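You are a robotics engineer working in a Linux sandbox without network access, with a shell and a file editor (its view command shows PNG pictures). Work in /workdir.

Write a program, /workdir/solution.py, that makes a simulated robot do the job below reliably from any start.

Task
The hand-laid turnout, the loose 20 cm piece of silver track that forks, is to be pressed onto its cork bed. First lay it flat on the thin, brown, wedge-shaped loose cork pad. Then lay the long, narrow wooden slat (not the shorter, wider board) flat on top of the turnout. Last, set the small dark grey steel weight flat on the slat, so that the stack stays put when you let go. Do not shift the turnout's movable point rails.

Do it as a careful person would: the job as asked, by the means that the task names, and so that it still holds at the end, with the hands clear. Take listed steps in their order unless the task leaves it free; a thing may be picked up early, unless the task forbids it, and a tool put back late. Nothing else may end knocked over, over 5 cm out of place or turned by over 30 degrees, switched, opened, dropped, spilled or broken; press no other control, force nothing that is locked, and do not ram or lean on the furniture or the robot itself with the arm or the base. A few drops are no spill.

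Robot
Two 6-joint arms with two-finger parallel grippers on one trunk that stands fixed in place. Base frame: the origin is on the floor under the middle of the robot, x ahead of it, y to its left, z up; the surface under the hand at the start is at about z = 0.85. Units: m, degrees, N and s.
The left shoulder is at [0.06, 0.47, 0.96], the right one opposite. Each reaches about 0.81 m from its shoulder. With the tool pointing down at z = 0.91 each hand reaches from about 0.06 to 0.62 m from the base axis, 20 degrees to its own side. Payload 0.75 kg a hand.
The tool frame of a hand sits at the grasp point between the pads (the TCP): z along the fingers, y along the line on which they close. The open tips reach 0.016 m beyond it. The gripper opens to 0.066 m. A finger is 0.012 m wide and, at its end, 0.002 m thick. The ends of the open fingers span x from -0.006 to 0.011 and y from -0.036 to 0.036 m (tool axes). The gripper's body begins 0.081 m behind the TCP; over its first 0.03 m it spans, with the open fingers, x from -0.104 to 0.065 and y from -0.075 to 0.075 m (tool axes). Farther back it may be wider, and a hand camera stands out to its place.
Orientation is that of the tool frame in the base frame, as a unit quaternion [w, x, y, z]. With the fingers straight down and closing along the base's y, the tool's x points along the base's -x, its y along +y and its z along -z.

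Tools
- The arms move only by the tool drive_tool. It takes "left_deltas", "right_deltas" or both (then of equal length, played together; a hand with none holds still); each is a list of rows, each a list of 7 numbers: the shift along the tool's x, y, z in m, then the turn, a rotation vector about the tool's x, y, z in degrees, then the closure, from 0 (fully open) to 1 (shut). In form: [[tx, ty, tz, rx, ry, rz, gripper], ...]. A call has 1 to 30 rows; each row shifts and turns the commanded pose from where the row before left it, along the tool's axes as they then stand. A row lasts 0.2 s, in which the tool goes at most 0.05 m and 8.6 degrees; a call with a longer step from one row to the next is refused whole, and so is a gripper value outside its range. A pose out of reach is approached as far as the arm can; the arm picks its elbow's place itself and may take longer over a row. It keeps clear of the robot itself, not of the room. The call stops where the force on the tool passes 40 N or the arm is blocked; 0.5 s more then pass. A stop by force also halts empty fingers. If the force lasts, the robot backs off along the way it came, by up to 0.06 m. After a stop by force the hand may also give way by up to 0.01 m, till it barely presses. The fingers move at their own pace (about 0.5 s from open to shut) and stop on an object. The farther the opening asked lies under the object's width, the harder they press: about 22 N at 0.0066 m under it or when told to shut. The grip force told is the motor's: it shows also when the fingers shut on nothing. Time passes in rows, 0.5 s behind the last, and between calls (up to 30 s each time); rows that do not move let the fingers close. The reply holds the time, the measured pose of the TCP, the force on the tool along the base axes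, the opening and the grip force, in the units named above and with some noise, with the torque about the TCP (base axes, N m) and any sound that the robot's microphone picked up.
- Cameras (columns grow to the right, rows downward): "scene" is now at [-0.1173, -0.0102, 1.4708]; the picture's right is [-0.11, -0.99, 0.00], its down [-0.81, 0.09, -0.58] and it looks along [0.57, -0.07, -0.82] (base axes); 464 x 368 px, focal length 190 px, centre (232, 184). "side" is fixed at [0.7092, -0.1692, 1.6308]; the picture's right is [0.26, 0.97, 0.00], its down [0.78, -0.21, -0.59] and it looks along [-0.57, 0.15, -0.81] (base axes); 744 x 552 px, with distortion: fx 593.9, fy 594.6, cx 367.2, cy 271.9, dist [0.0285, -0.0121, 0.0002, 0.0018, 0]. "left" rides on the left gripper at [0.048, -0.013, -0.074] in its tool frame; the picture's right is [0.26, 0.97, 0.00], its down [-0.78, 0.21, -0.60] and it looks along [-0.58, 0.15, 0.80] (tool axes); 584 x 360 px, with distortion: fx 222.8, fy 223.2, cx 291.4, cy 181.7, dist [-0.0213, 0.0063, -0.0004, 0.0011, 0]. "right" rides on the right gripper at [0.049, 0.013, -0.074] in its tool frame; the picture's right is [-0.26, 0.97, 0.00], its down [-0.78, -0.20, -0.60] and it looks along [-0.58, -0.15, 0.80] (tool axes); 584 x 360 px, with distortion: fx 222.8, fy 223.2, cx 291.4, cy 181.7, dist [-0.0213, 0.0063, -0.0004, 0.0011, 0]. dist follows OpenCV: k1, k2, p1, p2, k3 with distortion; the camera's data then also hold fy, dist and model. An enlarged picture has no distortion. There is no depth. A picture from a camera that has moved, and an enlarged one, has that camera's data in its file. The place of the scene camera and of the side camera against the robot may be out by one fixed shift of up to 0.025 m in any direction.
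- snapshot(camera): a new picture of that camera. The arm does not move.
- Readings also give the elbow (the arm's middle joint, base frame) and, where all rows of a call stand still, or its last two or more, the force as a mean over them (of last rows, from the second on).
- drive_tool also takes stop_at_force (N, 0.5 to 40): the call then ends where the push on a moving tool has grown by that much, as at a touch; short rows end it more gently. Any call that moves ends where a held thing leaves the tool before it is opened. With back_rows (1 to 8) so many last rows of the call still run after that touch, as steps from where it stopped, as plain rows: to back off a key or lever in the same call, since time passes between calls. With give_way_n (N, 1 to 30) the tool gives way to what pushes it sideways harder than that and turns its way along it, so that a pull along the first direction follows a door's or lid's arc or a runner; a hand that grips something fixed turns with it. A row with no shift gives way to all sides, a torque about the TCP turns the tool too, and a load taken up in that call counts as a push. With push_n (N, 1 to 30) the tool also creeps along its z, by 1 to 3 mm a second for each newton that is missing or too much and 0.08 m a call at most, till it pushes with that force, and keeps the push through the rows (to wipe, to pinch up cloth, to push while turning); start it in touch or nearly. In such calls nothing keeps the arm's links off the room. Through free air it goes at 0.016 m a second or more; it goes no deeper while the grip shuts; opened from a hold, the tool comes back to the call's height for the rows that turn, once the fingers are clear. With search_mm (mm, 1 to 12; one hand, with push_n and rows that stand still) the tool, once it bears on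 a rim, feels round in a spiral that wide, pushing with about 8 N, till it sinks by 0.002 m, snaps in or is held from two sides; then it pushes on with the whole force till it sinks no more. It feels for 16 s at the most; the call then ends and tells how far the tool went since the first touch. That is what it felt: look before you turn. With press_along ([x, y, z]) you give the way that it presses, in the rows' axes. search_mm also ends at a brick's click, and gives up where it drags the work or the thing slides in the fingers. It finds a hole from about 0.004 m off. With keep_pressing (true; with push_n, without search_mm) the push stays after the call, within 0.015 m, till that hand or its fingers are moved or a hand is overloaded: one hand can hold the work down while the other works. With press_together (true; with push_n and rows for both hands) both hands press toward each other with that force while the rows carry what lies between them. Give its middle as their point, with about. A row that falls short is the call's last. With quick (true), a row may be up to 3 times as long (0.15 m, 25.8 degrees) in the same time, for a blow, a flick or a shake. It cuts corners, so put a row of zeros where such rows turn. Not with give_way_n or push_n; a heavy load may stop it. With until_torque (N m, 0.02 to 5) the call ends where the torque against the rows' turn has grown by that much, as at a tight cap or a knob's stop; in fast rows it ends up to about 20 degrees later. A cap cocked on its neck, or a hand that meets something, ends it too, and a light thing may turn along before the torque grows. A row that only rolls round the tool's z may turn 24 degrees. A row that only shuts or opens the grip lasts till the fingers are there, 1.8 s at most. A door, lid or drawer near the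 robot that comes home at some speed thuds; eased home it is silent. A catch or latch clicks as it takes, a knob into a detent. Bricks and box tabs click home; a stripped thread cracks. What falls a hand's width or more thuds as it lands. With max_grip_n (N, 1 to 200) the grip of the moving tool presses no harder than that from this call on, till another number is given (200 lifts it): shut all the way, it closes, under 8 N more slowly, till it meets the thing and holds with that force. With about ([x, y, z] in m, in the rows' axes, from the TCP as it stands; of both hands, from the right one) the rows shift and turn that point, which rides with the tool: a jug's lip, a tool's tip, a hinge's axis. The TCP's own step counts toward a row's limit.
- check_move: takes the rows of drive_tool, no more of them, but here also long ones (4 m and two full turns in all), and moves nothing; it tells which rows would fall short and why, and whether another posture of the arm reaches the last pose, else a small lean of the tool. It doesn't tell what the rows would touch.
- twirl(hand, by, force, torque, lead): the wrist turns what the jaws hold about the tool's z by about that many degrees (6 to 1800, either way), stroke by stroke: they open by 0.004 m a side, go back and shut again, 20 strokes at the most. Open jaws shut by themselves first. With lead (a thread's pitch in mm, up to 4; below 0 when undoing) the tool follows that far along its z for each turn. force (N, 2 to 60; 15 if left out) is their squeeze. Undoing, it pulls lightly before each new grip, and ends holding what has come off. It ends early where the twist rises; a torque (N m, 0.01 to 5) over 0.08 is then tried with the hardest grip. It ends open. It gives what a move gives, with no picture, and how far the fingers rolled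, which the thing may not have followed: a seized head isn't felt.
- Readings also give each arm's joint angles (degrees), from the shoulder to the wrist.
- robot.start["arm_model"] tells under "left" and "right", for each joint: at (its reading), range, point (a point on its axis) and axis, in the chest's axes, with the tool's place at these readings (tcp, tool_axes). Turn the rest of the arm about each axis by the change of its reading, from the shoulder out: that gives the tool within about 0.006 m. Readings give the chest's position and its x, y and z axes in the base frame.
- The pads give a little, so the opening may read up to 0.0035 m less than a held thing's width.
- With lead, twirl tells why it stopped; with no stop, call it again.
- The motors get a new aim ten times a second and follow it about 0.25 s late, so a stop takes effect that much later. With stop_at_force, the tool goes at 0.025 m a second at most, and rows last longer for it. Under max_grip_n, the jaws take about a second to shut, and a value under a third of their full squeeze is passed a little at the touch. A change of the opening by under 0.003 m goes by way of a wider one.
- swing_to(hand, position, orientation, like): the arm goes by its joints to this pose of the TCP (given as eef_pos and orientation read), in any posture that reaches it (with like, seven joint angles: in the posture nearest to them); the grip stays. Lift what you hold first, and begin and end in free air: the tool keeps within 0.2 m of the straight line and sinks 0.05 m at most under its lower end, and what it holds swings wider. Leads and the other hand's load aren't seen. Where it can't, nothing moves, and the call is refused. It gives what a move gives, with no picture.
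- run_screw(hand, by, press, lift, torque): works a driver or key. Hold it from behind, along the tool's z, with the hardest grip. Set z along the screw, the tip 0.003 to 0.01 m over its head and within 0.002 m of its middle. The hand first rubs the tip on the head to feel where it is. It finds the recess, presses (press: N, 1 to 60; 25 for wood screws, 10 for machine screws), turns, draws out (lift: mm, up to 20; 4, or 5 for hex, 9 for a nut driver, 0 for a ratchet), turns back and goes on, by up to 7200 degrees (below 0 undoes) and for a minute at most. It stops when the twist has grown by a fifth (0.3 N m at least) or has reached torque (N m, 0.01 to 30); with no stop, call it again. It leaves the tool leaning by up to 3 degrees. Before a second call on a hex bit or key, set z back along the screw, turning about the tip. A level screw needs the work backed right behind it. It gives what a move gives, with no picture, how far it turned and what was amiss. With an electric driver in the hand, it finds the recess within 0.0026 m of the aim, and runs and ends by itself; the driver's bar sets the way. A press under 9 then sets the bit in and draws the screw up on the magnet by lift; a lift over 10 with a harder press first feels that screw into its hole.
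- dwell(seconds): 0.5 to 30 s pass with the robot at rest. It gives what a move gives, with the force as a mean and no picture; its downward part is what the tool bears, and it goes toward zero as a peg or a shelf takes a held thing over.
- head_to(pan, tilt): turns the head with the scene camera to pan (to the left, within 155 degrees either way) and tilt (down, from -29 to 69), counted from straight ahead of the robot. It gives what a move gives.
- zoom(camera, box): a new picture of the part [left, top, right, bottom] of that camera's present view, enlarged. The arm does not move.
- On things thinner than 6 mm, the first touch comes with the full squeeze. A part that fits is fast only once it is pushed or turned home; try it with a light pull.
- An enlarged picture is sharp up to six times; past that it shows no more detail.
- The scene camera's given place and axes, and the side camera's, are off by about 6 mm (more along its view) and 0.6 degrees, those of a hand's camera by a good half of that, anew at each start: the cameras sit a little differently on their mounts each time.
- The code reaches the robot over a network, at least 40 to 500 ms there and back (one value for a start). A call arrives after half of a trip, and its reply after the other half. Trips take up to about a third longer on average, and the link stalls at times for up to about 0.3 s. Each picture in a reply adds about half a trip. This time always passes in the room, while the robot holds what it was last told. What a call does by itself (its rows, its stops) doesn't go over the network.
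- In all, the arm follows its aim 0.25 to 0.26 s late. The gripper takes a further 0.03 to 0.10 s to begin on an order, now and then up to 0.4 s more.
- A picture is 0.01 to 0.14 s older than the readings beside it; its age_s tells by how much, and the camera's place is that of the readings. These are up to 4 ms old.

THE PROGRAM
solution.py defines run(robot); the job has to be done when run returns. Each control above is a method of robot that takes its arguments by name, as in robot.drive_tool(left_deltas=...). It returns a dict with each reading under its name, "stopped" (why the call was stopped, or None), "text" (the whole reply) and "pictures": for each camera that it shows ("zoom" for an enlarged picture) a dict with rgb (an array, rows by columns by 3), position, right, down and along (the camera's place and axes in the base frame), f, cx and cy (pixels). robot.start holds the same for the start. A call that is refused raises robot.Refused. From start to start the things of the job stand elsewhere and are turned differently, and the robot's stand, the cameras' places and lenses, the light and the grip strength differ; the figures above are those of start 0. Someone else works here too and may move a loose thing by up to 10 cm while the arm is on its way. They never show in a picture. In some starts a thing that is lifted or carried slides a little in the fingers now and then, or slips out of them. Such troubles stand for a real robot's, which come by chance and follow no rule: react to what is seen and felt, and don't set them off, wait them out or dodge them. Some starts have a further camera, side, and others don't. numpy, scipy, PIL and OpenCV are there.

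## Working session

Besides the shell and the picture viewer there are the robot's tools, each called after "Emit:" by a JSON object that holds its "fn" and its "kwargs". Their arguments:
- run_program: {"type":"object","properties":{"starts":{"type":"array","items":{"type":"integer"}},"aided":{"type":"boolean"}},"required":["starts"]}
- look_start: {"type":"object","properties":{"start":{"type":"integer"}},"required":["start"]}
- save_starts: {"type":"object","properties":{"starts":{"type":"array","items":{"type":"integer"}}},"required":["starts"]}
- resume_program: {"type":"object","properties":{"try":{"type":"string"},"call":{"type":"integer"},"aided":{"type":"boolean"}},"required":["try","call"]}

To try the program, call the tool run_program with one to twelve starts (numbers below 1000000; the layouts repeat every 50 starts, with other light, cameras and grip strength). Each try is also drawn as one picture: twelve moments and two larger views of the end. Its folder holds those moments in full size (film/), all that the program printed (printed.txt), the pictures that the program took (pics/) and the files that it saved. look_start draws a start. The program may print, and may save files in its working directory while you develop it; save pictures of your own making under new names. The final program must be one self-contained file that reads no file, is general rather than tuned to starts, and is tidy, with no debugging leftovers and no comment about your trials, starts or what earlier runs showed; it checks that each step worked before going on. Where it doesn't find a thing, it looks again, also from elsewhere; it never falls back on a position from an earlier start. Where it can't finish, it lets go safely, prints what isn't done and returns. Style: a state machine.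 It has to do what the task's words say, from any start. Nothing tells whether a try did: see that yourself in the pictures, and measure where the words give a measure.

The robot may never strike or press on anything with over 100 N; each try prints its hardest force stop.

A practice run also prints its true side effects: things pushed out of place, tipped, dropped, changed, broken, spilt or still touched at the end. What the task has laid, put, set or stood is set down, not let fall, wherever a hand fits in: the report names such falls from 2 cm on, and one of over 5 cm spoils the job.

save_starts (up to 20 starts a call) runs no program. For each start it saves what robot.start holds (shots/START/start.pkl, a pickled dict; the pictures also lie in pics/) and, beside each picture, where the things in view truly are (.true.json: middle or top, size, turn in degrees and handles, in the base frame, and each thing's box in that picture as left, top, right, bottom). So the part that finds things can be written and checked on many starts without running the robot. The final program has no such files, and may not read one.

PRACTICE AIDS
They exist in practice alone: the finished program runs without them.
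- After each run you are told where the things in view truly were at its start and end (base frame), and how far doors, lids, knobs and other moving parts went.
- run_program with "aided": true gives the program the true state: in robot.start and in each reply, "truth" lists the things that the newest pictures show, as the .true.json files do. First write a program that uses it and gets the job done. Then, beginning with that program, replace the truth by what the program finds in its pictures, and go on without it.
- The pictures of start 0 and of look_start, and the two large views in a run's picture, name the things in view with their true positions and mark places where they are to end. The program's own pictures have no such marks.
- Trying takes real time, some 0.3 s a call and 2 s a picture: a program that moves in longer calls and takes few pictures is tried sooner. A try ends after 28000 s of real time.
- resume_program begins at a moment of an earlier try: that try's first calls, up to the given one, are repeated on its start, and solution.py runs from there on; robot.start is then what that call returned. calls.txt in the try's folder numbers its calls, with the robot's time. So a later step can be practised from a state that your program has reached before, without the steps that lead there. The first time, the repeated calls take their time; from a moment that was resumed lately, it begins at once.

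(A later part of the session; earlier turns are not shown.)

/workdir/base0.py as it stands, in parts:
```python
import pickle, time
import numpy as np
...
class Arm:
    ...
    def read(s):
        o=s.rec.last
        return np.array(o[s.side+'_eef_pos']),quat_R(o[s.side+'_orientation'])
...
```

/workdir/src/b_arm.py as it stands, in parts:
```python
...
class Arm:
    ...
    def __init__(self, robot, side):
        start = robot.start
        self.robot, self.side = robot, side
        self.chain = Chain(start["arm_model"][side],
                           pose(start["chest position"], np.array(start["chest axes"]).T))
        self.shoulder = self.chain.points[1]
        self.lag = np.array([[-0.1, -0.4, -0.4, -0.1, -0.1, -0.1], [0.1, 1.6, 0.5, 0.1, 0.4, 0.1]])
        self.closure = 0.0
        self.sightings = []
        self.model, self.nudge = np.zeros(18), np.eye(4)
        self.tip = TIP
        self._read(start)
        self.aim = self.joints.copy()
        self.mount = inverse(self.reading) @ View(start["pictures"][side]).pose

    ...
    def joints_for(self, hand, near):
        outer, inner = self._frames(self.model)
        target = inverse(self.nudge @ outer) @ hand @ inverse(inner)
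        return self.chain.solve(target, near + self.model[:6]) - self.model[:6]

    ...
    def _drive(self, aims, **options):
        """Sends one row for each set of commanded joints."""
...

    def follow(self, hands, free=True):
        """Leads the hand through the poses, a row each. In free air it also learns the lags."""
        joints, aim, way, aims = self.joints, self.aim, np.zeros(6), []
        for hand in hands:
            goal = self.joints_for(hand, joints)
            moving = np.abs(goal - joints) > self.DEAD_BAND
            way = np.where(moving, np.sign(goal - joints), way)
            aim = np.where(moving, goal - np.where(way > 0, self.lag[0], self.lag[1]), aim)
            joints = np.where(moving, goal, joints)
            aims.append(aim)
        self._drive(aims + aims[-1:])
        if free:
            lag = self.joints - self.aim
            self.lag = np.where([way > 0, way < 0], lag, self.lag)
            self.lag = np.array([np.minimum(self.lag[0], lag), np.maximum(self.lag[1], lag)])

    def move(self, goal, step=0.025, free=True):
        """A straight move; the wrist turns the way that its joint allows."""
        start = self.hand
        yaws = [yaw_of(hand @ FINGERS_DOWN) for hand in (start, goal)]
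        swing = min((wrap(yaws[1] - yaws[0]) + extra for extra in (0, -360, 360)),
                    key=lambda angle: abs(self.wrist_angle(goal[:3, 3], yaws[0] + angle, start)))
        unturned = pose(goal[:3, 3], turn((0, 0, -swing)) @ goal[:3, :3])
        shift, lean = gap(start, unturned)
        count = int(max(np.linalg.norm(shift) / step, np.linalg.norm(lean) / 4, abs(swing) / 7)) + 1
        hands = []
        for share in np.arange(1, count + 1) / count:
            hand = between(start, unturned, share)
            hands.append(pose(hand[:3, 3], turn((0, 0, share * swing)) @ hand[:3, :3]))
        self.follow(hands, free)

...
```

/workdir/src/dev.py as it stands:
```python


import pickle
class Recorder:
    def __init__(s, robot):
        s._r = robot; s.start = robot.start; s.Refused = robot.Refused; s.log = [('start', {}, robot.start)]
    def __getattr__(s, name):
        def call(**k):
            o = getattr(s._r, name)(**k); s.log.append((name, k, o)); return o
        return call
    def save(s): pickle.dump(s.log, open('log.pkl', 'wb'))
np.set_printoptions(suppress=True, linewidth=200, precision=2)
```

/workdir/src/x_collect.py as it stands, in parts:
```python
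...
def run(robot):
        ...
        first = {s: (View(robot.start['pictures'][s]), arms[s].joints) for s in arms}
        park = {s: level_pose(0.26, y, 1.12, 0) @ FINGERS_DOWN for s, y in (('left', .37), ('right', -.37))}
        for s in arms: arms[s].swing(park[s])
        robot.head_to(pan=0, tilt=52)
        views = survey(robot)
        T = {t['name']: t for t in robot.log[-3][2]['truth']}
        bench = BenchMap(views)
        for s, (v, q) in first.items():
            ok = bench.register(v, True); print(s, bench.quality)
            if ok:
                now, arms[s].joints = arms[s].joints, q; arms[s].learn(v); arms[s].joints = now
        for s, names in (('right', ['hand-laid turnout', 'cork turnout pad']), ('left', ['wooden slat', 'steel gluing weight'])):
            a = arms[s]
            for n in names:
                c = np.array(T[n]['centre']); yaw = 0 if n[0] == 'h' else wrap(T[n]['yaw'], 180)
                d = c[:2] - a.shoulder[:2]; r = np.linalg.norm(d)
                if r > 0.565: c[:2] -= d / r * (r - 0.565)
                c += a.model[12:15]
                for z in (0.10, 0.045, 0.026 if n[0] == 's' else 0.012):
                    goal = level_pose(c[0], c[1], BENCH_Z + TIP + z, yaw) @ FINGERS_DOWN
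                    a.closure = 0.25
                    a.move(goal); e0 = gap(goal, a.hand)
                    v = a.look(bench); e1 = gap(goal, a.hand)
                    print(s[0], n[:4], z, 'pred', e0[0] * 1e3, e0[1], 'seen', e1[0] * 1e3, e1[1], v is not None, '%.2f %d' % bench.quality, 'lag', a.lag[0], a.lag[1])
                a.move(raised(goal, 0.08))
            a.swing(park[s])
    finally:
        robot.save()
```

```bash
cd /workdir; cat runs/005*/printed.txt
```

```text
left (np.float64(0.9277363734979587), np.int64(113281))
right (np.float64(0.9068515821473708), np.int64(103350))
r hand 0.1 pred [ -0.06  -0.42 -10.  ] [-0.93  0.45  0.08] seen [ -4.04   1.22 -12.82] [-0.9   0.52  0.13] True 0.86 71830 lag [-0.11  0.36 -0.4  -0.1  -0.32 -0.2 ] [ 0.1   1.6   0.99 -0.    0.4   0.1 ]
r hand 0.045 pred [ -2.24  -1.07 -14.04] [-1.23  0.65 -0.16] seen [ -1.87  -1.05 -14.79] [-1.31  0.69 -0.35] True 0.76 38153 lag [-0.11  0.36 -0.05 -0.1  -0.32 -0.2 ] [ 0.23  2.83  0.99 -0.    0.21  0.39]
r hand 0.012 pred [ 0.55 -0.06  0.03] [-0.05  0.09 -0.11] seen [ 0.52 -0.23 -0.15] [ 0.02  0.07 -0.06] True 0.84 26604 lag [-0.11  0.36 -0.37 -0.1  -0.32 -0.2 ] [ 0.16  2.99  0.99 -0.    0.45  0.42]
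r cork 0.1 pred [-0.44  0.07  4.81] [ 0.59 -0.65  0.28] seen [-2.88 -4.01  5.79] [1.22 0.03 0.09] True 0.88 80243 lag [-0.24  0.56 -0.13 -0.19  0.06 -0.2 ] [0.31 2.19 0.57 0.03 0.16 0.34]
r cork 0.045 pred [-0.08 -0.29  2.76] [ 0.36  0.08 -0.16] seen [0.   0.42 1.5 ] [ 0.24 -0.08 -0.19] True 0.78 48685 lag [-0.38  0.15 -0.07 -0.19  0.06 -0.29] [0.31 2.19 0.57 0.32 0.26 0.34]
r cork 0.012 pred [-0.11  0.9   0.31] [0.06 0.04 0.24] seen [-0.38  1.1  -0.46] [ 0.11 -0.05  0.16] True 0.73 27624 lag [-0.38  0.22 -0.25 -0.19  0.06 -0.29] [0.31 2.19 0.57 0.32 0.34 0.12]
l wood 0.1 pred [-0.42  1.04 -7.47] [0.78 0.53 0.08] seen [ 6.95  3.48 -8.87] [1.01 0.85 0.18] True 0.83 46124 lag [-0.08  0.02 -0.4  -0.11 -0.26 -0.1 ] [ 0.1   1.6   1.16 -0.11  0.4   0.16]
l wood 0.045 pred [ -1.36   2.97 -15.29] [1.2  1.19 0.23] seen [ -2.01   2.99 -16.73] [1.16 1.13 0.21] True 0.76 28546 lag [-0.18  0.02  0.21 -0.17 -0.26  0.03] [ 0.1   2.84  1.16 -0.11  0.24  0.16]
l wood 0.012 pred [ 0.05 -1.45  1.94] [-0.2  -0.14  0.16] seen [ 0.25 -1.45  1.62] [-0.21 -0.1   0.11] True 0.69 21931 lag [-0.1   0.02 -0.14 -0.17 -0.26  0.03] [ 0.1   2.83  1.16 -0.04  0.36  0.16]
l stee 0.1 pred [ 1.17 -0.05  4.54] [-0.8  -0.03 -0.1 ] seen [-3.6   1.24  3.3 ] [-0.76 -0.27 -0.28] True 0.88 76674 lag [-0.38  0.65 -0.21 -0.17  0.32 -0.44] [0.15 2.21 0.1  0.18 0.32 0.03]
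l stee 0.045 pred [1.25 0.49 3.39] [-0.65 -0.34  0.38] seen [ 1.09 -0.35  2.37] [-0.62 -0.24  0.4 ] True 0.88 44484 lag [-0.38 -0.05  0.09 -0.17 -0.02 -0.44] [-0.02  2.21  0.1   0.18 -0.02  0.03]
l stee 0.026 pred [-0.62  0.11 -0.32] [ 0.18 -0.04 -0.21] seen [-0.62 -0.   -0.98] [ 0.34  0.   -0.23] True 0.91 31167 lag [-0.25  0.01  0.08 -0.17 -0.02 -0.44] [-0.02  2.21  0.1   0.18  0.08  0.01]
```

```bash
cd /workdir/src; python3 - <<'E'
s=open('b_arm.py').read()
s=s.replace("[[-0.1, -0.4, -0.4, -0.1, -0.1, -0.1], [0.1, 1.6, 0.5, 0.1, 0.4, 0.1]]","[[-0.2, 0.1, -0.2, -0.1, -0.1, -0.2], [0.2, 2.5, 0.8, 0.1, 0.3, 0.2]]")
old=s[s.index("    def follow("):s.index("    def move(")]
new='''    def _load(self, hand):
        """Each joint's lag against its usual one: the shoulder's grows with the reach."""
        return np.array([1, np.linalg.norm((hand[:3, 3] - self.shoulder)[:2]) / 0.5, 1, 1, 1, 1])

    def follow(self, hands, free=True):
        """Leads the hand through the poses, a row each. In free air it also learns the lags."""
        joints, aim, way, aims = self.joints, self.aim, np.zeros(6), []
        for hand in hands:
            goal = self.joints_for(hand, joints)
            moving = np.abs(goal - joints) > self.DEAD_BAND
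            way = np.where(moving, np.sign(goal - joints), 0.5 * way)
            aim = np.where(moving, goal - self._load(hand) * np.where(way > 0, *self.lag), aim)
            joints = np.where(moving, goal, joints)
            aims.append(aim)
        self._drive(aims + aims[-1:])
        if free:
            lag = (self.joints - self.aim) / self._load(self.hand)
            self.lag = np.where([way > 0.3, way < -0.3], lag, self.lag)
            self.lag = np.array([np.minimum(self.lag[0], lag), np.maximum(self.lag[1], lag)])

'''
s=s.replace(old,new); open('b_arm.py','w').write(s)
s=open('dev.py').read()
s=s.replace("import pickle","import pickle, time")
s=s.replace("o = getattr(s._r, name)(**k); s.log","t = time.time(); o = getattr(s._r, name)(**k); s.T[name] = s.T.get(name, 0) + time.time() - t; s.log")
s=s.replace("s._r = robot;","s.t0 = time.time(); s.T = {}; s._r = robot;")
s=s.replace("def save(s): pickle","def save(s): print('real', round(time.time() - s.t0), {k: round(v) for k, v in s.T.items()}); pickle")
open('dev.py','w').write(s)
s=open('x_collect.py').read()
s=s.replace("print(s[0], n[:4]","open('trace.txt','a').write(' '.join(map(str,(s[0], n[:4]").replace("a.lag[0], a.lag[1])","a.lag[0], a.lag[1])))+'\\n')").replace("; print(s, bench.quality)","")
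open('x_collect.py','w').write(s)
E
cat a_base.py b_arm.py dev.py x_collect.py > ../solution.py
```

```text
(no output)
```

Emit:
{"fn": "run_program", "kwargs": {"starts": [4,5,6,7,8,9,10,11,12,13,14,15], "aided": true}}

```text
start 4: the program ran to its end; ended at 59 s after 36 calls; force stops 0; side effects: none; picture: runs/006_start4/film.png
truly, at the start (base frame, m): hand-laid turnout middle [0.409, 0.04, 0.851], turned -90.0 degrees; cork turnout pad middle [0.336, -0.061, 0.851], turned 45.0 degrees; wooden slat middle [0.458, 0.274, 0.852], turned 98.0 degrees; steel gluing weight middle [0.438, 0.107, 0.86], turned 42.0 degrees; throw bar middle [0.323, 0.052, 0.851], slid to 0.0 (shut 0.0, open 0.002); point blades middle [0.376, 0.048, 0.852], turned to 0.0 degrees (shut 0.0, open 1.0); basswood tie board middle [0.572, -0.28, 0.851], turned -90.0 degrees; needle file middle [0.679, 0.012, 0.851], turned -55.0 degrees; sanding block middle [0.585, 0.375, 0.865], turned -86.0 degrees; tie stub middle [0.635, 0.174, 0.851], turned -40.0 degrees
truly, at the end (base frame, m): hand-laid turnout middle [0.409, 0.04, 0.851], turned -90.0 degrees; cork turnout pad middle [0.336, -0.061, 0.851], turned 45.0 degrees; wooden slat middle [0.458, 0.274, 0.852], turned 98.0 degrees; steel gluing weight middle [0.438, 0.107, 0.86], turned 42.0 degrees; tie stain jar lid middle [0.44, -0.51, 0.895], turned -90.0 degrees; art brush middle [0.44, -0.435, 0.855], turned -2.0 degrees; tie stain jar middle [0.44, -0.51, 0.874], turned -90.0 degrees; teaspoon middle [0.34, -0.55, 0.857], turned -85.0 degrees; paper cup middle [0.44, -0.64, 0.906], turned -90.0 degrees; sanding block middle [0.585, 0.375, 0.865], turned -86.0 degrees; tumbler middle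 [0.54, -0.55, 0.896], turned -90.0 degrees; throw bar middle [0.323, 0.052, 0.851], slid to 0.0 (shut 0.0, open 0.002); basswood tie board middle [0.572, -0.28, 0.851], turned -90.0 degrees; point blades middle [0.376, 0.048, 0.852], turned to 0.0 degrees (shut 0.0, open 1.0)
truly, parts that move: throw bar slides from 0 (shut) to 2 (open) mm: 0 at the start, 0 to 0 on the way, 0 at the end; point blades turns from 0 (shut) to 1 (open) degrees: 0 at the start, 0 to 0 on the way, 0 at the end; nippers handle turns from 0 (shut) to 56 (open) degrees: -0 at the start, -0 to -0 on the way, -0 at the end
real 125 {'swing_to': 8, 'head_to': 1, 'snapshot': 28, 'zoom': 3, 'drive_tool': 52}

start 5: the program ran to its end; ended at 59 s after 36 calls; force stops 0; side effects: none; picture: runs/006_start5/film.png
truly, at the start (base frame, m): hand-laid turnout middle [0.359, -0.06, 0.851], turned -90.0 degrees; cork turnout pad middle [0.366, -0.191, 0.851], turned -11.0 degrees; wooden slat middle [0.395, 0.201, 0.852], turned 123.0 degrees; steel gluing weight middle [0.288, 0.06, 0.86], turned 4.0 degrees; point blades middle [0.326, -0.052, 0.852], turned to 0.0 degrees (shut 0.0, open 1.0); sanding block middle [0.535, 0.275, 0.865], turned -86.0 degrees; tie stub middle [0.585, 0.074, 0.851], turned -40.0 degrees; glue spreader middle [0.61, 0.08, 0.852], turned -90.0 degrees; track cleaning block middle [0.615, 0.28, 0.859], turned -82.0 degrees; scrap of sandpaper middle [0.62, 0.026, 0.852]; basswood tie board middle [0.522, -0.38, 0.851], turned -90.0 degrees; needle file middle [0.629, -0.088, 0.851], turned -55.0 degrees; spool of solder middle [0.598, 0.38, 0.866], turned -90.0 degrees; offcut of ties middle [0.565, 0.46, 0.851], turned -75.0 degrees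; nippers handle middle [0.724, 0.12, 0.857], turned to -0.0 degrees (shut 0.0, open 56.0); pencil middle [0.515, 0.5, 0.854], turned -87.0 degrees
truly, at the end (base frame, m): hand-laid turnout middle [0.359, -0.06, 0.851], turned -90.0 degrees; cork turnout pad middle [0.366, -0.191, 0.851], turned -11.0 degrees; wooden slat middle [0.395, 0.201, 0.852], turned 123.0 degrees; steel gluing weight middle [0.288, 0.06, 0.86], turned 4.0 degrees; art brush middle [0.39, -0.535, 0.855], turned -2.0 degrees; tie stain jar lid middle [0.39, -0.61, 0.895], turned -90.0 degrees; tie stain jar middle [0.39, -0.61, 0.874], turned -90.0 degrees; basswood tie board middle [0.522, -0.38, 0.851], turned -90.0 degrees; sanding block middle [0.535, 0.275, 0.865], turned -86.0 degrees; pencil middle [0.515, 0.5, 0.854], turned -87.0 degrees; teaspoon middle [0.29, -0.65, 0.857], turned -85.0 degrees; offcut of ties middle [0.565, 0.46, 0.851], turned -75.0 degrees; throw bar middle [0.273, -0.048, 0.851], slid to 0.0 (shut 0.0, open 0.002); point blades middle [0.326, -0.052, 0.852], turned to 0.0 degrees (shut 0.0, open 1.0); spool of solder middle [0.598, 0.38, 0.866], turned -90.0 degrees; offcut of ties middle [0.58, 0.495, 0.851], turned -35.0 degrees
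truly, parts that move: point blades turns from 0 (shut) to 1 (open) degrees: 0 at the start, 0 to 0 on the way, 0 at the end; nippers handle turns from 0 (shut) to 56 (open) degrees: -0 at the start, -0 to -0 on the way, -0 at the end; throw bar slides from 0 (shut) to 2 (open) mm: 0 at the start, 0 to 0 on the way, 0 at the end
real 130 {'swing_to': 9, 'head_to': 1, 'snapshot': 28, 'zoom': 3, 'drive_tool': 52}

start 6: the program ran to its end; ended at 54 s after 36 calls; force stops 0; side effects: none; picture: runs/006_start6/film.png
truly, at the start (base frame, m): hand-laid turnout middle [0.359, -0.01, 0.851], turned -90.0 degrees; cork turnout pad middle [0.359, -0.203, 0.851], turned 94.0 degrees; wooden slat middle [0.447, 0.192, 0.852], turned -7.0 degrees; steel gluing weight middle [0.327, 0.084, 0.86], turned -121.0 degrees; point blades middle [0.326, -0.002, 0.852], turned to 0.0 degrees (shut 0.0, open 1.0); throw bar middle [0.273, 0.001, 0.851], slid to 0.0 (shut 0.0, open 0.002); tie stub middle [0.585, 0.124, 0.851], turned -40.0 degrees; glue spreader middle [0.61, 0.13, 0.852], turned -90.0 degrees; sanding block middle [0.535, 0.325, 0.865], turned -86.0 degrees; basswood tie board middle [0.522, -0.33, 0.851], turned -90.0 degrees; scrap of sandpaper middle [0.62, 0.076, 0.852]; needle file middle [0.629, -0.039, 0.851], turned -55.0 degrees; track cleaning block middle [0.615, 0.33, 0.859], turned -82.0 degrees; art brush middle [0.39, -0.485, 0.855], turned -2.0 degrees; nippers handle middle [0.724, 0.17, 0.857], turned to -0.0 degrees (shut 0.0, open 56.0); yellow foam shim middle [0.721, 0.009, 0.851], turned -90.0 degrees
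truly, at the end (base frame, m): hand-laid turnout middle [0.359, -0.01, 0.851], turned -90.0 degrees; cork turnout pad middle [0.345, -0.269, 0.851], turned 93.0 degrees; wooden slat middle [0.447, 0.192, 0.852], turned -7.0 degrees; steel gluing weight middle [0.327, 0.084, 0.86], turned -121.0 degrees; tie stain jar lid middle [0.39, -0.56, 0.895], turned -90.0 degrees; art brush middle [0.39, -0.485, 0.855], turned -2.0 degrees; tie stain jar middle [0.39, -0.56, 0.874], turned -90.0 degrees; teaspoon middle [0.29, -0.6, 0.857], turned -85.0 degrees; sanding block middle [0.535, 0.325, 0.865], turned -86.0 degrees; basswood tie board middle [0.522, -0.33, 0.851], turned -90.0 degrees; tumbler middle [0.49, -0.6, 0.896], turned -90.0 degrees; pencil middle [0.515, 0.55, 0.854], turned -87.0 degrees; paper cup middle [0.39, -0.69, 0.906], turned -90.0 degrees; spool of solder middle [0.598, 0.43, 0.866], turned -90.0 degrees; track cleaning block middle [0.615, 0.33, 0.859], turned -82.0 degrees; sponge middle [0.59, -0.53, 0.866]
truly, parts that move: point blades turns from 0 (shut) to 1 (open) degrees: 0 at the start, 0 to 0 on the way, 0 at the end; throw bar slides from 0 (shut) to 2 (open) mm: 0 at the start, 0 to 0 on the way, 0 at the end; nippers handle turns from 0 (shut) to 56 (open) degrees: -0 at the start, -0 to -0 on the way, -0 at the end
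real 117 {'swing_to': 9, 'head_to': 1, 'snapshot': 26, 'zoom': 3, 'drive_tool': 50}

start 7: the program ran to its end; ended at 60 s after 36 calls; force stops 0; side effects: none; picture: runs/006_start7/film.png
truly, at the start (base frame, m): hand-laid turnout middle [0.359, -0.01, 0.851], turned -90.0 degrees; cork turnout pad middle [0.315, -0.157, 0.851], turned -140.0 degrees; wooden slat middle [0.398, 0.222, 0.852], turned 5.0 degrees; steel gluing weight middle [0.493, 0.05, 0.86], turned -14.0 degrees; throw bar middle [0.273, 0.002, 0.851], slid to 0.0 (shut 0.0, open 0.002); point blades middle [0.326, -0.002, 0.852], turned to 0.0 degrees (shut 0.0, open 1.0); sanding block middle [0.535, 0.325, 0.865], turned -86.0 degrees; glue spreader middle [0.61, 0.13, 0.852], turned -90.0 degrees; scrap of sandpaper middle [0.62, 0.076, 0.852]; basswood tie board middle [0.522, -0.33, 0.851], turned -90.0 degrees; needle file middle [0.629, -0.038, 0.851], turned -55.0 degrees; dried glue flake middle [0.626, -0.066, 0.85], turned -90.0 degrees
truly, at the end (base frame, m): hand-laid turnout middle [0.359, -0.01, 0.851], turned -90.0 degrees; cork turnout pad middle [0.315, -0.157, 0.851], turned -140.0 degrees; wooden slat middle [0.398, 0.222, 0.852], turned 5.0 degrees; steel gluing weight middle [0.493, 0.05, 0.86], turned -14.0 degrees; tie stain jar lid middle [0.39, -0.56, 0.895], turned -90.0 degrees; art brush middle [0.39, -0.485, 0.855], turned -2.0 degrees; tie stain jar middle [0.39, -0.56, 0.874], turned -90.0 degrees; teaspoon middle [0.29, -0.6, 0.857], turned -85.0 degrees; sanding block middle [0.535, 0.325, 0.865], turned -86.0 degrees; basswood tie board middle [0.522, -0.33, 0.851], turned -90.0 degrees; tumbler middle [0.49, -0.6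, 0.896], turned -90.0 degrees; pencil middle [0.515, 0.55, 0.854], turned -87.0 degrees; paper cup middle [0.39, -0.69, 0.906], turned -90.0 degrees; offcut of ties middle [0.565, 0.51, 0.851], turned -75.0 degrees; spool of solder middle [0.598, 0.43, 0.866], turned -90.0 degrees; track cleaning block middle [0.615, 0.33, 0.859], turned -82.0 degrees
truly, parts that move: throw bar slides from 0 (shut) to 2 (open) mm: 0 at the start, 0 to 0 on the way, 0 at the end; point blades turns from 0 (shut) to 1 (open) degrees: 0 at the start, 0 to 0 on the way, 0 at the end; nippers handle turns from 0 (shut) to 56 (open) degrees: -0 at the start, -0 to -0 on the way, -0 at the end
real 128 {'swing_to': 8, 'head_to': 1, 'snapshot': 30, 'zoom': 3, 'drive_tool': 52}

start 8: the program ran to its end; ended at 57 s after 36 calls; force stops 0; side effects: none; picture: runs/006_start8/film.png
truly, at the start (base frame, m): hand-laid turnout middle [0.359, 0.04, 0.851], turned -90.0 degrees; cork turnout pad middle [0.406, -0.148, 0.851], turned -92.0 degrees; wooden slat middle [0.414, 0.251, 0.852], turned 0.0 degrees; steel gluing weight middle [0.336, 0.131, 0.86], turned 21.0 degrees; point blades middle [0.326, 0.048, 0.852], turned to 0.0 degrees (shut 0.0, open 1.0); throw bar middle [0.273, 0.052, 0.851], slid to 0.0 (shut 0.0, open 0.002); sanding block middle [0.535, 0.375, 0.865], turned -86.0 degrees; glue spreader middle [0.61, 0.18, 0.852], turned -90.0 degrees; scrap of sandpaper middle [0.62, 0.126, 0.852]; track cleaning block middle [0.615, 0.38, 0.859], turned -82.0 degrees; needle file middle [0.629, 0.012, 0.851], turned -55.0 degrees; basswood tie board middle [0.522, -0.28, 0.851], turned -90.0 degrees; nippers handle middle [0.724, 0.22, 0.857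], turned to -0.0 degrees (shut 0.0, open 56.0); white styrene chip middle [0.712, 0.047, 0.851], turned -90.0 degrees; yellow foam shim middle [0.721, 0.059, 0.851], turned -90.0 degrees; spool of solder middle [0.598, 0.48, 0.866], turned -90.0 degrees
truly, at the end (base frame, m): hand-laid turnout middle [0.434, 0.021, 0.851], turned -94.0 degrees; cork turnout pad middle [0.406, -0.148, 0.851], turned -92.0 degrees; wooden slat middle [0.414, 0.251, 0.852], turned 0.0 degrees; steel gluing weight middle [0.336, 0.131, 0.86], turned 21.0 degrees; tie stain jar lid middle [0.39, -0.51, 0.895], turned -90.0 degrees; art brush middle [0.39, -0.435, 0.855], turned -2.0 degrees; tie stain jar middle [0.39, -0.51, 0.874], turned -90.0 degrees; teaspoon middle [0.29, -0.55, 0.857], turned -85.0 degrees; paper cup middle [0.39, -0.64, 0.906], turned -90.0 degrees; sanding block middle [0.535, 0.375, 0.865], turned -86.0 degrees; tumbler middle [0.49, -0.55, 0.896], turned -90.0 degrees; basswood tie board middle [0.522, -0.28, 0.851], turned -90.0 degrees; sponge middle [0.59, -0.48, 0.866]; throw bar middle [0.35, 0.038, 0.851], slid to 0.0 (shut 0.0, open 0.002); pencil middle [0.515, 0.6, 0.854], turned -87.0 degrees; track cleaning block middle [0.615, 0.38, 0.859], turned -82.0 degrees
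truly, parts that move: point blades turns from 0 (shut) to 1 (open) degrees: 0 at the start, 0 to 0 on the way, 0 at the end; throw bar slides from 0 (shut) to 2 (open) mm: 0 at the start, 0 to 0 on the way, 0 at the end; nippers handle turns from 0 (shut) to 56 (open) degrees: -0 at the start, -0 to -0 on the way, -0 at the end
real 124 {'swing_to': 8, 'head_to': 1, 'snapshot': 26, 'zoom': 3, 'drive_tool': 51}

start 9: the program ran to its end; ended at 57 s after 36 calls; force stops 0; side effects: none; picture: runs/006_start9/film.png
truly, at the start (base frame, m): hand-laid turnout middle [0.359, -0.06, 0.851], turned -90.0 degrees; cork turnout pad middle [0.437, -0.16, 0.851], turned 76.0 degrees; wooden slat middle [0.427, 0.237, 0.852], turned -102.0 degrees; steel gluing weight middle [0.3, 0.151, 0.86], turned 91.0 degrees; throw bar middle [0.273, -0.048, 0.851], slid to 0.0 (shut 0.0, open 0.002); point blades middle [0.326, -0.052, 0.852], turned to 0.0 degrees (shut 0.0, open 1.0); sanding block middle [0.535, 0.275, 0.865], turned -86.0 degrees; tie stub middle [0.585, 0.074, 0.851], turned -40.0 degrees; glue spreader middle [0.61, 0.08, 0.852], turned -90.0 degrees; track cleaning block middle [0.615, 0.28, 0.859], turned -82.0 degrees; scrap of sandpaper middle [0.62, 0.026, 0.852]; needle file middle [0.629, -0.088, 0.851], turned -55.0 degrees; dried glue flake middle [0.626, -0.116, 0.85], turned -90.0 degrees; spool of solder middle [0.598, 0.38, 0.866], turned -90.0 degrees; basswood tie board middle [0.522, -0.38, 0.851], turned -90.0 degrees
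truly, at the end (base frame, m): hand-laid turnout middle [0.359, -0.06, 0.851], turned -90.0 degrees; cork turnout pad middle [0.437, -0.16, 0.851], turned 76.0 degrees; wooden slat middle [0.427, 0.237, 0.852], turned -102.0 degrees; steel gluing weight middle [0.3, 0.151, 0.86], turned 91.0 degrees; art brush middle [0.39, -0.535, 0.855], turned -2.0 degrees; tie stain jar lid middle [0.39, -0.61, 0.895], turned -90.0 degrees; tie stain jar middle [0.39, -0.61, 0.874], turned -90.0 degrees; basswood tie board middle [0.522, -0.38, 0.851], turned -90.0 degrees; sanding block middle [0.535, 0.275, 0.865], turned -86.0 degrees; pencil middle [0.515, 0.5, 0.854], turned -87.0 degrees; teaspoon middle [0.29, -0.65, 0.857], turned -85.0 degrees; throw bar middle [0.273, -0.048, 0.851], slid to 0.0 (shut 0.0, open 0.002); point blades middle [0.326, -0.052, 0.852], turned to 0.0 degrees (shut 0.0, open 1.0); spool of solder middle [0.598, 0.38, 0.866], turned -90.0 degrees; tumbler middle [0.49, -0.65, 0.896], turned -90.0 degrees; track cleaning block middle [0.615, 0.28, 0.859], turned -82.0 degrees
truly, parts that move: throw bar slides from 0 (shut) to 2 (open) mm: 0 at the start, 0 to 0 on the way, 0 at the end; point blades turns from 0 (shut) to 1 (open) degrees: 0 at the start, 0 to 0 on the way, 0 at the end; nippers handle turns from 0 (shut) to 56 (open) degrees: -0 at the start, -0 to -0 on the way, -0 at the end
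real 125 {'swing_to': 8, 'head_to': 1, 'snapshot': 27, 'zoom': 3, 'drive_tool': 53}

start 10: the program ran to its end; ended at 55 s after 36 calls; force stops 0; side effects: none; picture: runs/006_start10/film.png
truly, at the start (base frame, m): hand-laid turnout middle [0.359, 0.04, 0.851], turned -90.0 degrees; cork turnout pad middle [0.455, -0.035, 0.851], turned -16.0 degrees; wooden slat middle [0.435, 0.172, 0.852], turned 4.0 degrees; steel gluing weight middle [0.36, 0.259, 0.86], turned 65.0 degrees; throw bar middle [0.273, 0.051, 0.851], slid to 0.0 (shut 0.0, open 0.002); point blades middle [0.326, 0.048, 0.852], turned to 0.0 degrees (shut 0.0, open 1.0); sanding block middle [0.535, 0.375, 0.865], turned -86.0 degrees; track cleaning block middle [0.615, 0.38, 0.859], turned -82.0 degrees; glue spreader middle [0.61, 0.18, 0.852], turned -90.0 degrees; spool of solder middle [0.598, 0.48, 0.866], turned -90.0 degrees; basswood tie board middle [0.522, -0.28, 0.851], turned -90.0 degrees; pencil middle [0.515, 0.6, 0.854], turned -87.0 degrees; scrap of sandpaper middle [0.62, 0.126, 0.852]; dried glue flake middle [0.626, -0.016, 0.85], turned -90.0 degrees; needle file middle [0.629, 0.011, 0.851], turned -55.0 degrees; art brush middle [0.39, -0.435, 0.855], turned -2.0 degrees
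truly, at the end (base frame, m): hand-laid turnout middle [0.359, 0.04, 0.851], turned -90.0 degrees; cork turnout pad middle [0.455, -0.035, 0.851], turned -16.0 degrees; wooden slat middle [0.435, 0.172, 0.852], turned 4.0 degrees; steel gluing weight middle [0.36, 0.259, 0.86], turned 65.0 degrees; tie stain jar lid middle [0.39, -0.51, 0.895], turned -90.0 degrees; art brush middle [0.39, -0.435, 0.855], turned -2.0 degrees; tie stain jar middle [0.39, -0.51, 0.874], turned -90.0 degrees; teaspoon middle [0.29, -0.55, 0.857], turned -85.0 degrees; sanding block middle [0.535, 0.375, 0.865], turned -86.0 degrees; paper cup middle [0.39, -0.64, 0.906], turned -90.0 degrees; tumbler middle [0.49, -0.55, 0.896], turned -90.0 degrees; basswood tie board middle [0.522, -0.28, 0.851], turned -90.0 degrees; throw bar middle [0.273, 0.051, 0.851], slid to 0.0 (shut 0.0, open 0.002); point blades middle [0.326, 0.048, 0.852], turned to 0.0 degrees (shut 0.0, open 1.0); pencil middle [0.515, 0.6, 0.854], turned -87.0 degrees; sponge middle [0.59, -0.48, 0.866]
truly, parts that move: throw bar slides from 0 (shut) to 2 (open) mm: 0 at the start, 0 to 0 on the way, 0 at the end; point blades turns from 0 (shut) to 1 (open) degrees: 0 at the start, 0 to 0 on the way, 0 at the end; nippers handle turns from 0 (shut) to 56 (open) degrees: -0 at the start, -0 to -0 on the way, -0 at the end
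real 125 {'swing_to': 8, 'head_to': 1, 'snapshot': 25, 'zoom': 2, 'drive_tool': 52}

start 11: the program ran to its end; ended at 55 s after 36 calls; force stops 0; side effects: none; picture: runs/006_start11/film.png
truly, at the start (base frame, m): hand-laid turnout middle [0.309, -0.01, 0.851], turned -90.0 degrees; cork turnout pad middle [0.295, -0.114, 0.851], turned 2.0 degrees; wooden slat middle [0.417, 0.205, 0.852], turned 168.0 degrees; steel gluing weight middle [0.265, 0.197, 0.86], turned -25.0 degrees; point blades middle [0.276, -0.002, 0.852], turned to 0.0 degrees (shut 0.0, open 1.0); sanding block middle [0.485, 0.325, 0.865], turned -86.0 degrees; track cleaning block middle [0.565, 0.33, 0.859], turned -82.0 degrees; glue spreader middle [0.56, 0.13, 0.852], turned -90.0 degrees; spool of solder middle [0.548, 0.43, 0.866], turned -90.0 degrees; needle file middle [0.579, -0.039, 0.851], turned -55.0 degrees; scrap of sandpaper middle [0.57, 0.076, 0.852]; offcut of ties middle [0.515, 0.51, 0.851], turned -75.0 degrees; basswood tie board middle [0.472, -0.33, 0.851], turned -90.0 degrees; pencil middle [0.465, 0.55, 0.854], turned -87.0 degrees; nippers handle middle [0.674, 0.17, 0.857], turned to -0.0 degrees (shut 0.0, open 56.0); offcut of ties middle [0.53, 0.545, 0.851], turned -35.0 degrees
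truly, at the end (base frame, m): hand-laid turnout middle [0.309, -0.01, 0.851], turned -90.0 degrees; cork turnout pad middle [0.295, -0.114, 0.851], turned 2.0 degrees; wooden slat middle [0.417, 0.205, 0.852], turned 168.0 degrees; steel gluing weight middle [0.265, 0.197, 0.86], turned -25.0 degrees; art brush middle [0.34, -0.485, 0.855], turned -2.0 degrees; tie stain jar lid middle [0.34, -0.56, 0.895], turned -90.0 degrees; tie stain jar middle [0.34, -0.56, 0.874], turned -90.0 degrees; sanding block middle [0.485, 0.325, 0.865], turned -86.0 degrees; basswood tie board middle [0.472, -0.33, 0.851], turned -90.0 degrees; teaspoon middle [0.24, -0.6, 0.857], turned -85.0 degrees; tumbler middle [0.44, -0.6, 0.896], turned -90.0 degrees; pencil middle [0.465, 0.55, 0.854], turned -87.0 degrees; spool of solder middle [0.548, 0.43, 0.866], turned -90.0 degrees; paper cup middle [0.34, -0.69, 0.906], turned -90.0 degrees; offcut of ties middle [0.515, 0.51, 0.851], turned -75.0 degrees; track cleaning block middle [0.565, 0.33, 0.859], turned -82.0 degrees
truly, parts that move: point blades turns from 0 (shut) to 1 (open) degrees: 0 at the start, 0 to 0 on the way, 0 at the end; nippers handle turns from 0 (shut) to 56 (open) degrees: -0 at the start, -0 to -0 on the way, -0 at the end; throw bar slides from 0 (shut) to 2 (open) mm: 0 at the start, 0 to 0 on the way, 0 at the end
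real 118 {'swing_to': 9, 'head_to': 1, 'snapshot': 26, 'zoom': 3, 'drive_tool': 51}

start 12: the program ran to its end; ended at 55 s after 36 calls; force stops 0; side effects: none; picture: runs/006_start12/film.png
truly, at the start (base frame, m): hand-laid turnout middle [0.309, -0.06, 0.851], turned -90.0 degrees; cork turnout pad middle [0.248, -0.216, 0.851], turned 82.0 degrees; wooden slat middle [0.398, 0.151, 0.852], turned -171.0 degrees; steel gluing weight middle [0.357, 0.083, 0.86], turned -30.0 degrees; point blades middle [0.276, -0.052, 0.852], turned to 0.0 degrees (shut 0.0, open 1.0); tie stub middle [0.535, 0.074, 0.851], turned -40.0 degrees; sanding block middle [0.485, 0.275, 0.865], turned -86.0 degrees; glue spreader middle [0.56, 0.08, 0.852], turned -90.0 degrees; scrap of sandpaper middle [0.57, 0.026, 0.852]; basswood tie board middle [0.472, -0.38, 0.851], turned -90.0 degrees; dried glue flake middle [0.576, -0.116, 0.85], turned -90.0 degrees; needle file middle [0.579, -0.088, 0.851], turned -55.0 degrees; track cleaning block middle [0.565, 0.28, 0.859], turned -82.0 degrees; art brush middle [0.34, -0.535, 0.855], turned -2.0 degrees; nippers handle middle [0.674, 0.12, 0.857], turned to -0.0 degrees (shut 0.0, open 56.0); spool of solder middle [0.548, 0.38, 0.866], turned -90.0 degrees
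truly, at the end (base frame, m): hand-laid turnout middle [0.309, -0.06, 0.851], turned -90.0 degrees; cork turnout pad middle [0.248, -0.216, 0.851], turned 82.0 degrees; wooden slat middle [0.398, 0.151, 0.852], turned -171.0 degrees; steel gluing weight middle [0.357, 0.083, 0.86], turned -30.0 degrees; art brush middle [0.34, -0.535, 0.855], turned -2.0 degrees; tie stain jar lid middle [0.34, -0.61, 0.895], turned -90.0 degrees; basswood tie board middle [0.472, -0.38, 0.851], turned -90.0 degrees; sanding block middle [0.485, 0.275, 0.865], turned -86.0 degrees; tie stain jar middle [0.34, -0.61, 0.874], turned -90.0 degrees; pencil middle [0.465, 0.5, 0.854], turned -87.0 degrees; spool of solder middle [0.548, 0.38, 0.866], turned -90.0 degrees; teaspoon middle [0.24, -0.65, 0.857], turned -85.0 degrees; tumbler middle [0.44, -0.65, 0.896], turned -90.0 degrees; track cleaning block middle [0.565, 0.28, 0.859], turned -82.0 degrees; point blades middle [0.276, -0.052, 0.852], turned to 0.0 degrees (shut 0.0, open 1.0); throw bar middle [0.223, -0.048, 0.851], slid to 0.0 (shut 0.0, open 0.002)
truly, parts that move: point blades turns from 0 (shut) to 1 (open) degrees: 0 at the start, 0 to 0 on the way, 0 at the end; nippers handle turns from 0 (shut) to 56 (open) degrees: -0 at the start, -0 to -0 on the way, -0 at the end; throw bar slides from 0 (shut) to 2 (open) mm: 0 at the start, 0 to 0 on the way, 0 at the end
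real 122 {'swing_to': 8, 'head_to': 1, 'snapshot': 26, 'zoom': 3, 'drive_tool': 51}

start 13: the program ran to its end; ended at 66 s after 36 calls; force stops 0; side effects: none; picture: runs/006_start13/film.png
truly, at the start (base frame, m): hand-laid turnout middle [0.359, -0.01, 0.851], turned -90.0 degrees; cork turnout pad middle [0.371, -0.11, 0.851], turned 36.0 degrees; wooden slat middle [0.504, 0.13, 0.852], turned 124.0 degrees; steel gluing weight middle [0.369, 0.118, 0.86], turned 108.0 degrees; point blades middle [0.326, -0.002, 0.852], turned to 0.0 degrees (shut 0.0, open 1.0); throw bar middle [0.273, 0.002, 0.851], slid to 0.0 (shut 0.0, open 0.002); tie stub middle [0.585, 0.124, 0.851], turned -40.0 degrees; sanding block middle [0.535, 0.325, 0.865], turned -86.0 degrees; glue spreader middle [0.61, 0.13, 0.852], turned -90.0 degrees; scrap of sandpaper middle [0.62, 0.076, 0.852]; needle file middle [0.629, -0.038, 0.851], turned -55.0 degrees; track cleaning block middle [0.615, 0.33, 0.859], turned -82.0 degrees; dried glue flake middle [0.626, -0.066, 0.85], turned -90.0 degrees; basswood tie board middle [0.522, -0.33, 0.851], turned -90.0 degrees; nippers handle middle [0.724, 0.17, 0.857], turned to -0.0 degrees (shut 0.0, open 56.0); white styrene chip middle [0.712, -0.003, 0.851], turned -90.0 degrees
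truly, at the end (base frame, m): hand-laid turnout middle [0.359, -0.01, 0.851], turned -90.0 degrees; cork turnout pad middle [0.372, -0.11, 0.851], turned 36.0 degrees; wooden slat middle [0.504, 0.13, 0.852], turned 124.0 degrees; steel gluing weight middle [0.369, 0.118, 0.86], turned 108.0 degrees; tie stain jar lid middle [0.39, -0.56, 0.895], turned -90.0 degrees; art brush middle [0.39, -0.485, 0.855], turned -2.0 degrees; tie stain jar middle [0.39, -0.56, 0.874], turned -90.0 degrees; teaspoon middle [0.29, -0.6, 0.857], turned -85.0 degrees; sanding block middle [0.535, 0.325, 0.865], turned -86.0 degrees; basswood tie board middle [0.522, -0.33, 0.851], turned -90.0 degrees; tumbler middle [0.49, -0.6, 0.896], turned -90.0 degrees; paper cup middle [0.39, -0.69, 0.906], turned -90.0 degrees; pencil middle [0.515, 0.55, 0.854], turned -87.0 degrees; spool of solder middle [0.598, 0.43, 0.866], turned -90.0 degrees; track cleaning block middle [0.615, 0.33, 0.859], turned -82.0 degrees; sponge middle [0.59, -0.53, 0.866]
truly, parts that move: point blades turns from 0 (shut) to 1 (open) degrees: 0 at the start, 0 to 0 on the way, 0 at the end; throw bar slides from 0 (shut) to 2 (open) mm: 0 at the start, 0 to 0 on the way, 0 at the end; nippers handle turns from 0 (shut) to 56 (open) degrees: -0 at the start, -0 to -0 on the way, -0 at the end
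real 134 {'swing_to': 9, 'head_to': 2, 'snapshot': 27, 'zoom': 4, 'drive_tool': 58}

start 14: the program ran to its end; ended at 64 s after 36 calls; force stops 0; side effects: none; picture: runs/006_start14/film.png
truly, at the start (base frame, m): hand-laid turnout middle [0.309, -0.01, 0.851], turned -90.0 degrees; cork turnout pad middle [0.346, -0.197, 0.851], turned 81.0 degrees; wooden slat middle [0.399, 0.184, 0.852], turned 26.0 degrees; steel gluing weight middle [0.24, 0.153, 0.86], turned 171.0 degrees; point blades middle [0.276, -0.002, 0.852], turned to 0.0 degrees (shut 0.0, open 1.0); sanding block middle [0.485, 0.325, 0.865], turned -86.0 degrees; throw bar middle [0.223, 0.001, 0.851], slid to 0.0 (shut 0.0, open 0.002); tie stub middle [0.535, 0.124, 0.851], turned -40.0 degrees; glue spreader middle [0.56, 0.13, 0.852], turned -90.0 degrees; basswood tie board middle [0.472, -0.33, 0.851], turned -90.0 degrees; track cleaning block middle [0.565, 0.33, 0.859], turned -82.0 degrees; scrap of sandpaper middle [0.57, 0.076, 0.852]; needle file middle [0.579, -0.039, 0.851], turned -55.0 degrees; spool of solder middle [0.548, 0.43, 0.866], turned -90.0 degrees; nippers handle middle [0.674, 0.17, 0.857], turned to -0.0 degrees (shut 0.0, open 56.0); art brush middle [0.34, -0.485, 0.855], turned -2.0 degrees
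truly, at the end (base frame, m): hand-laid turnout middle [0.309, -0.01, 0.851], turned -90.0 degrees; cork turnout pad middle [0.346, -0.197, 0.851], turned 81.0 degrees; wooden slat middle [0.399, 0.184, 0.852], turned 26.0 degrees; steel gluing weight middle [0.24, 0.153, 0.86], turned 171.0 degrees; tie stain jar lid middle [0.34, -0.56, 0.895], turned -90.0 degrees; art brush middle [0.34, -0.485, 0.855], turned -2.0 degrees; tie stain jar middle [0.34, -0.56, 0.874], turned -90.0 degrees; sanding block middle [0.485, 0.325, 0.865], turned -86.0 degrees; basswood tie board middle [0.472, -0.33, 0.851], turned -90.0 degrees; teaspoon middle [0.24, -0.6, 0.857], turned -85.0 degrees; tumbler middle [0.44, -0.6, 0.896], turned -90.0 degrees; pencil middle [0.465, 0.55, 0.854], turned -87.0 degrees; spool of solder middle [0.548, 0.43, 0.866], turned -90.0 degrees; paper cup middle [0.34, -0.69, 0.906], turned -90.0 degrees; track cleaning block middle [0.565, 0.33, 0.859], turned -82.0 degrees; sponge middle [0.54, -0.53, 0.866]
truly, parts that move: point blades turns from 0 (shut) to 1 (open) degrees: 0 at the start, 0 to 0 on the way, 0 at the end; throw bar slides from 0 (shut) to 2 (open) mm: 0 at the start, 0 to 0 on the way, 0 at the end; nippers handle turns from 0 (shut) to 56 (open) degrees: -0 at the start, -0 to -0 on the way, -0 at the end
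real 134 {'swing_to': 9, 'head_to': 2, 'snapshot': 30, 'zoom': 3, 'drive_tool': 55}

start 15: the program ran to its end; ended at 66 s after 36 calls; force stops 0; side effects: none; picture: runs/006_start15/film.png
truly, at the start (base frame, m): hand-laid turnout middle [0.359, -0.06, 0.851], turned -90.0 degrees; cork turnout pad middle [0.288, -0.166, 0.851], turned -90.0 degrees; wooden slat middle [0.432, 0.059, 0.852], turned 65.0 degrees; steel gluing weight middle [0.303, 0.076, 0.86], turned 153.0 degrees; point blades middle [0.326, -0.052, 0.852], turned to 0.0 degrees (shut 0.0, open 1.0); throw bar middle [0.273, -0.049, 0.851], slid to 0.0 (shut 0.0, open 0.002); sanding block middle [0.535, 0.275, 0.865], turned -86.0 degrees; glue spreader middle [0.61, 0.08, 0.852], turned -90.0 degrees; scrap of sandpaper middle [0.62, 0.026, 0.852]; track cleaning block middle [0.615, 0.28, 0.859], turned -82.0 degrees; needle file middle [0.629, -0.089, 0.851], turned -55.0 degrees; basswood tie board middle [0.522, -0.38, 0.851], turned -90.0 degrees; nippers handle middle [0.724, 0.12, 0.857], turned to -0.0 degrees (shut 0.0, open 56.0); spool of solder middle [0.598, 0.38, 0.866], turned -90.0 degrees; yellow foam shim middle [0.721, -0.041, 0.851], turned -90.0 degrees
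truly, at the end (base frame, m): hand-laid turnout middle [0.359, -0.06, 0.851], turned -90.0 degrees; cork turnout pad middle [0.288, -0.166, 0.851], turned -90.0 degrees; wooden slat middle [0.432, 0.059, 0.852], turned 65.0 degrees; steel gluing weight middle [0.303, 0.076, 0.86], turned 153.0 degrees; art brush middle [0.39, -0.535, 0.855], turned -2.0 degrees; tie stain jar lid middle [0.39, -0.61, 0.895], turned -90.0 degrees; tie stain jar middle [0.39, -0.61, 0.874], turned -90.0 degrees; basswood tie board middle [0.522, -0.38, 0.851], turned -90.0 degrees; sanding block middle [0.535, 0.275, 0.865], turned -86.0 degrees; pencil middle [0.515, 0.5, 0.854], turned -87.0 degrees; teaspoon middle [0.29, -0.65, 0.857], turned -85.0 degrees; throw bar middle [0.273, -0.049, 0.851], slid to 0.0 (shut 0.0, open 0.002); point blades middle [0.326, -0.052, 0.852], turned to 0.0 degrees (shut 0.0, open 1.0); spool of solder middle [0.598, 0.38, 0.866], turned -90.0 degrees; tumbler middle [0.49, -0.65, 0.896], turned -90.0 degrees; paper cup middle [0.39, -0.74, 0.906], turned -90.0 degrees
truly, parts that move: point blades turns from 0 (shut) to 1 (open) degrees: 0 at the start, 0 to 0 on the way, 0 at the end; throw bar slides from 0 (shut) to 2 (open) mm: 0 at the start, 0 to 0 on the way, 0 at the end; nippers handle turns from 0 (shut) to 56 (open) degrees: -0 at the start, -0 to -0 on the way, -0 at the end
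real 133 {'swing_to': 10, 'head_to': 1, 'snapshot': 29, 'zoom': 3, 'drive_tool': 59}
```

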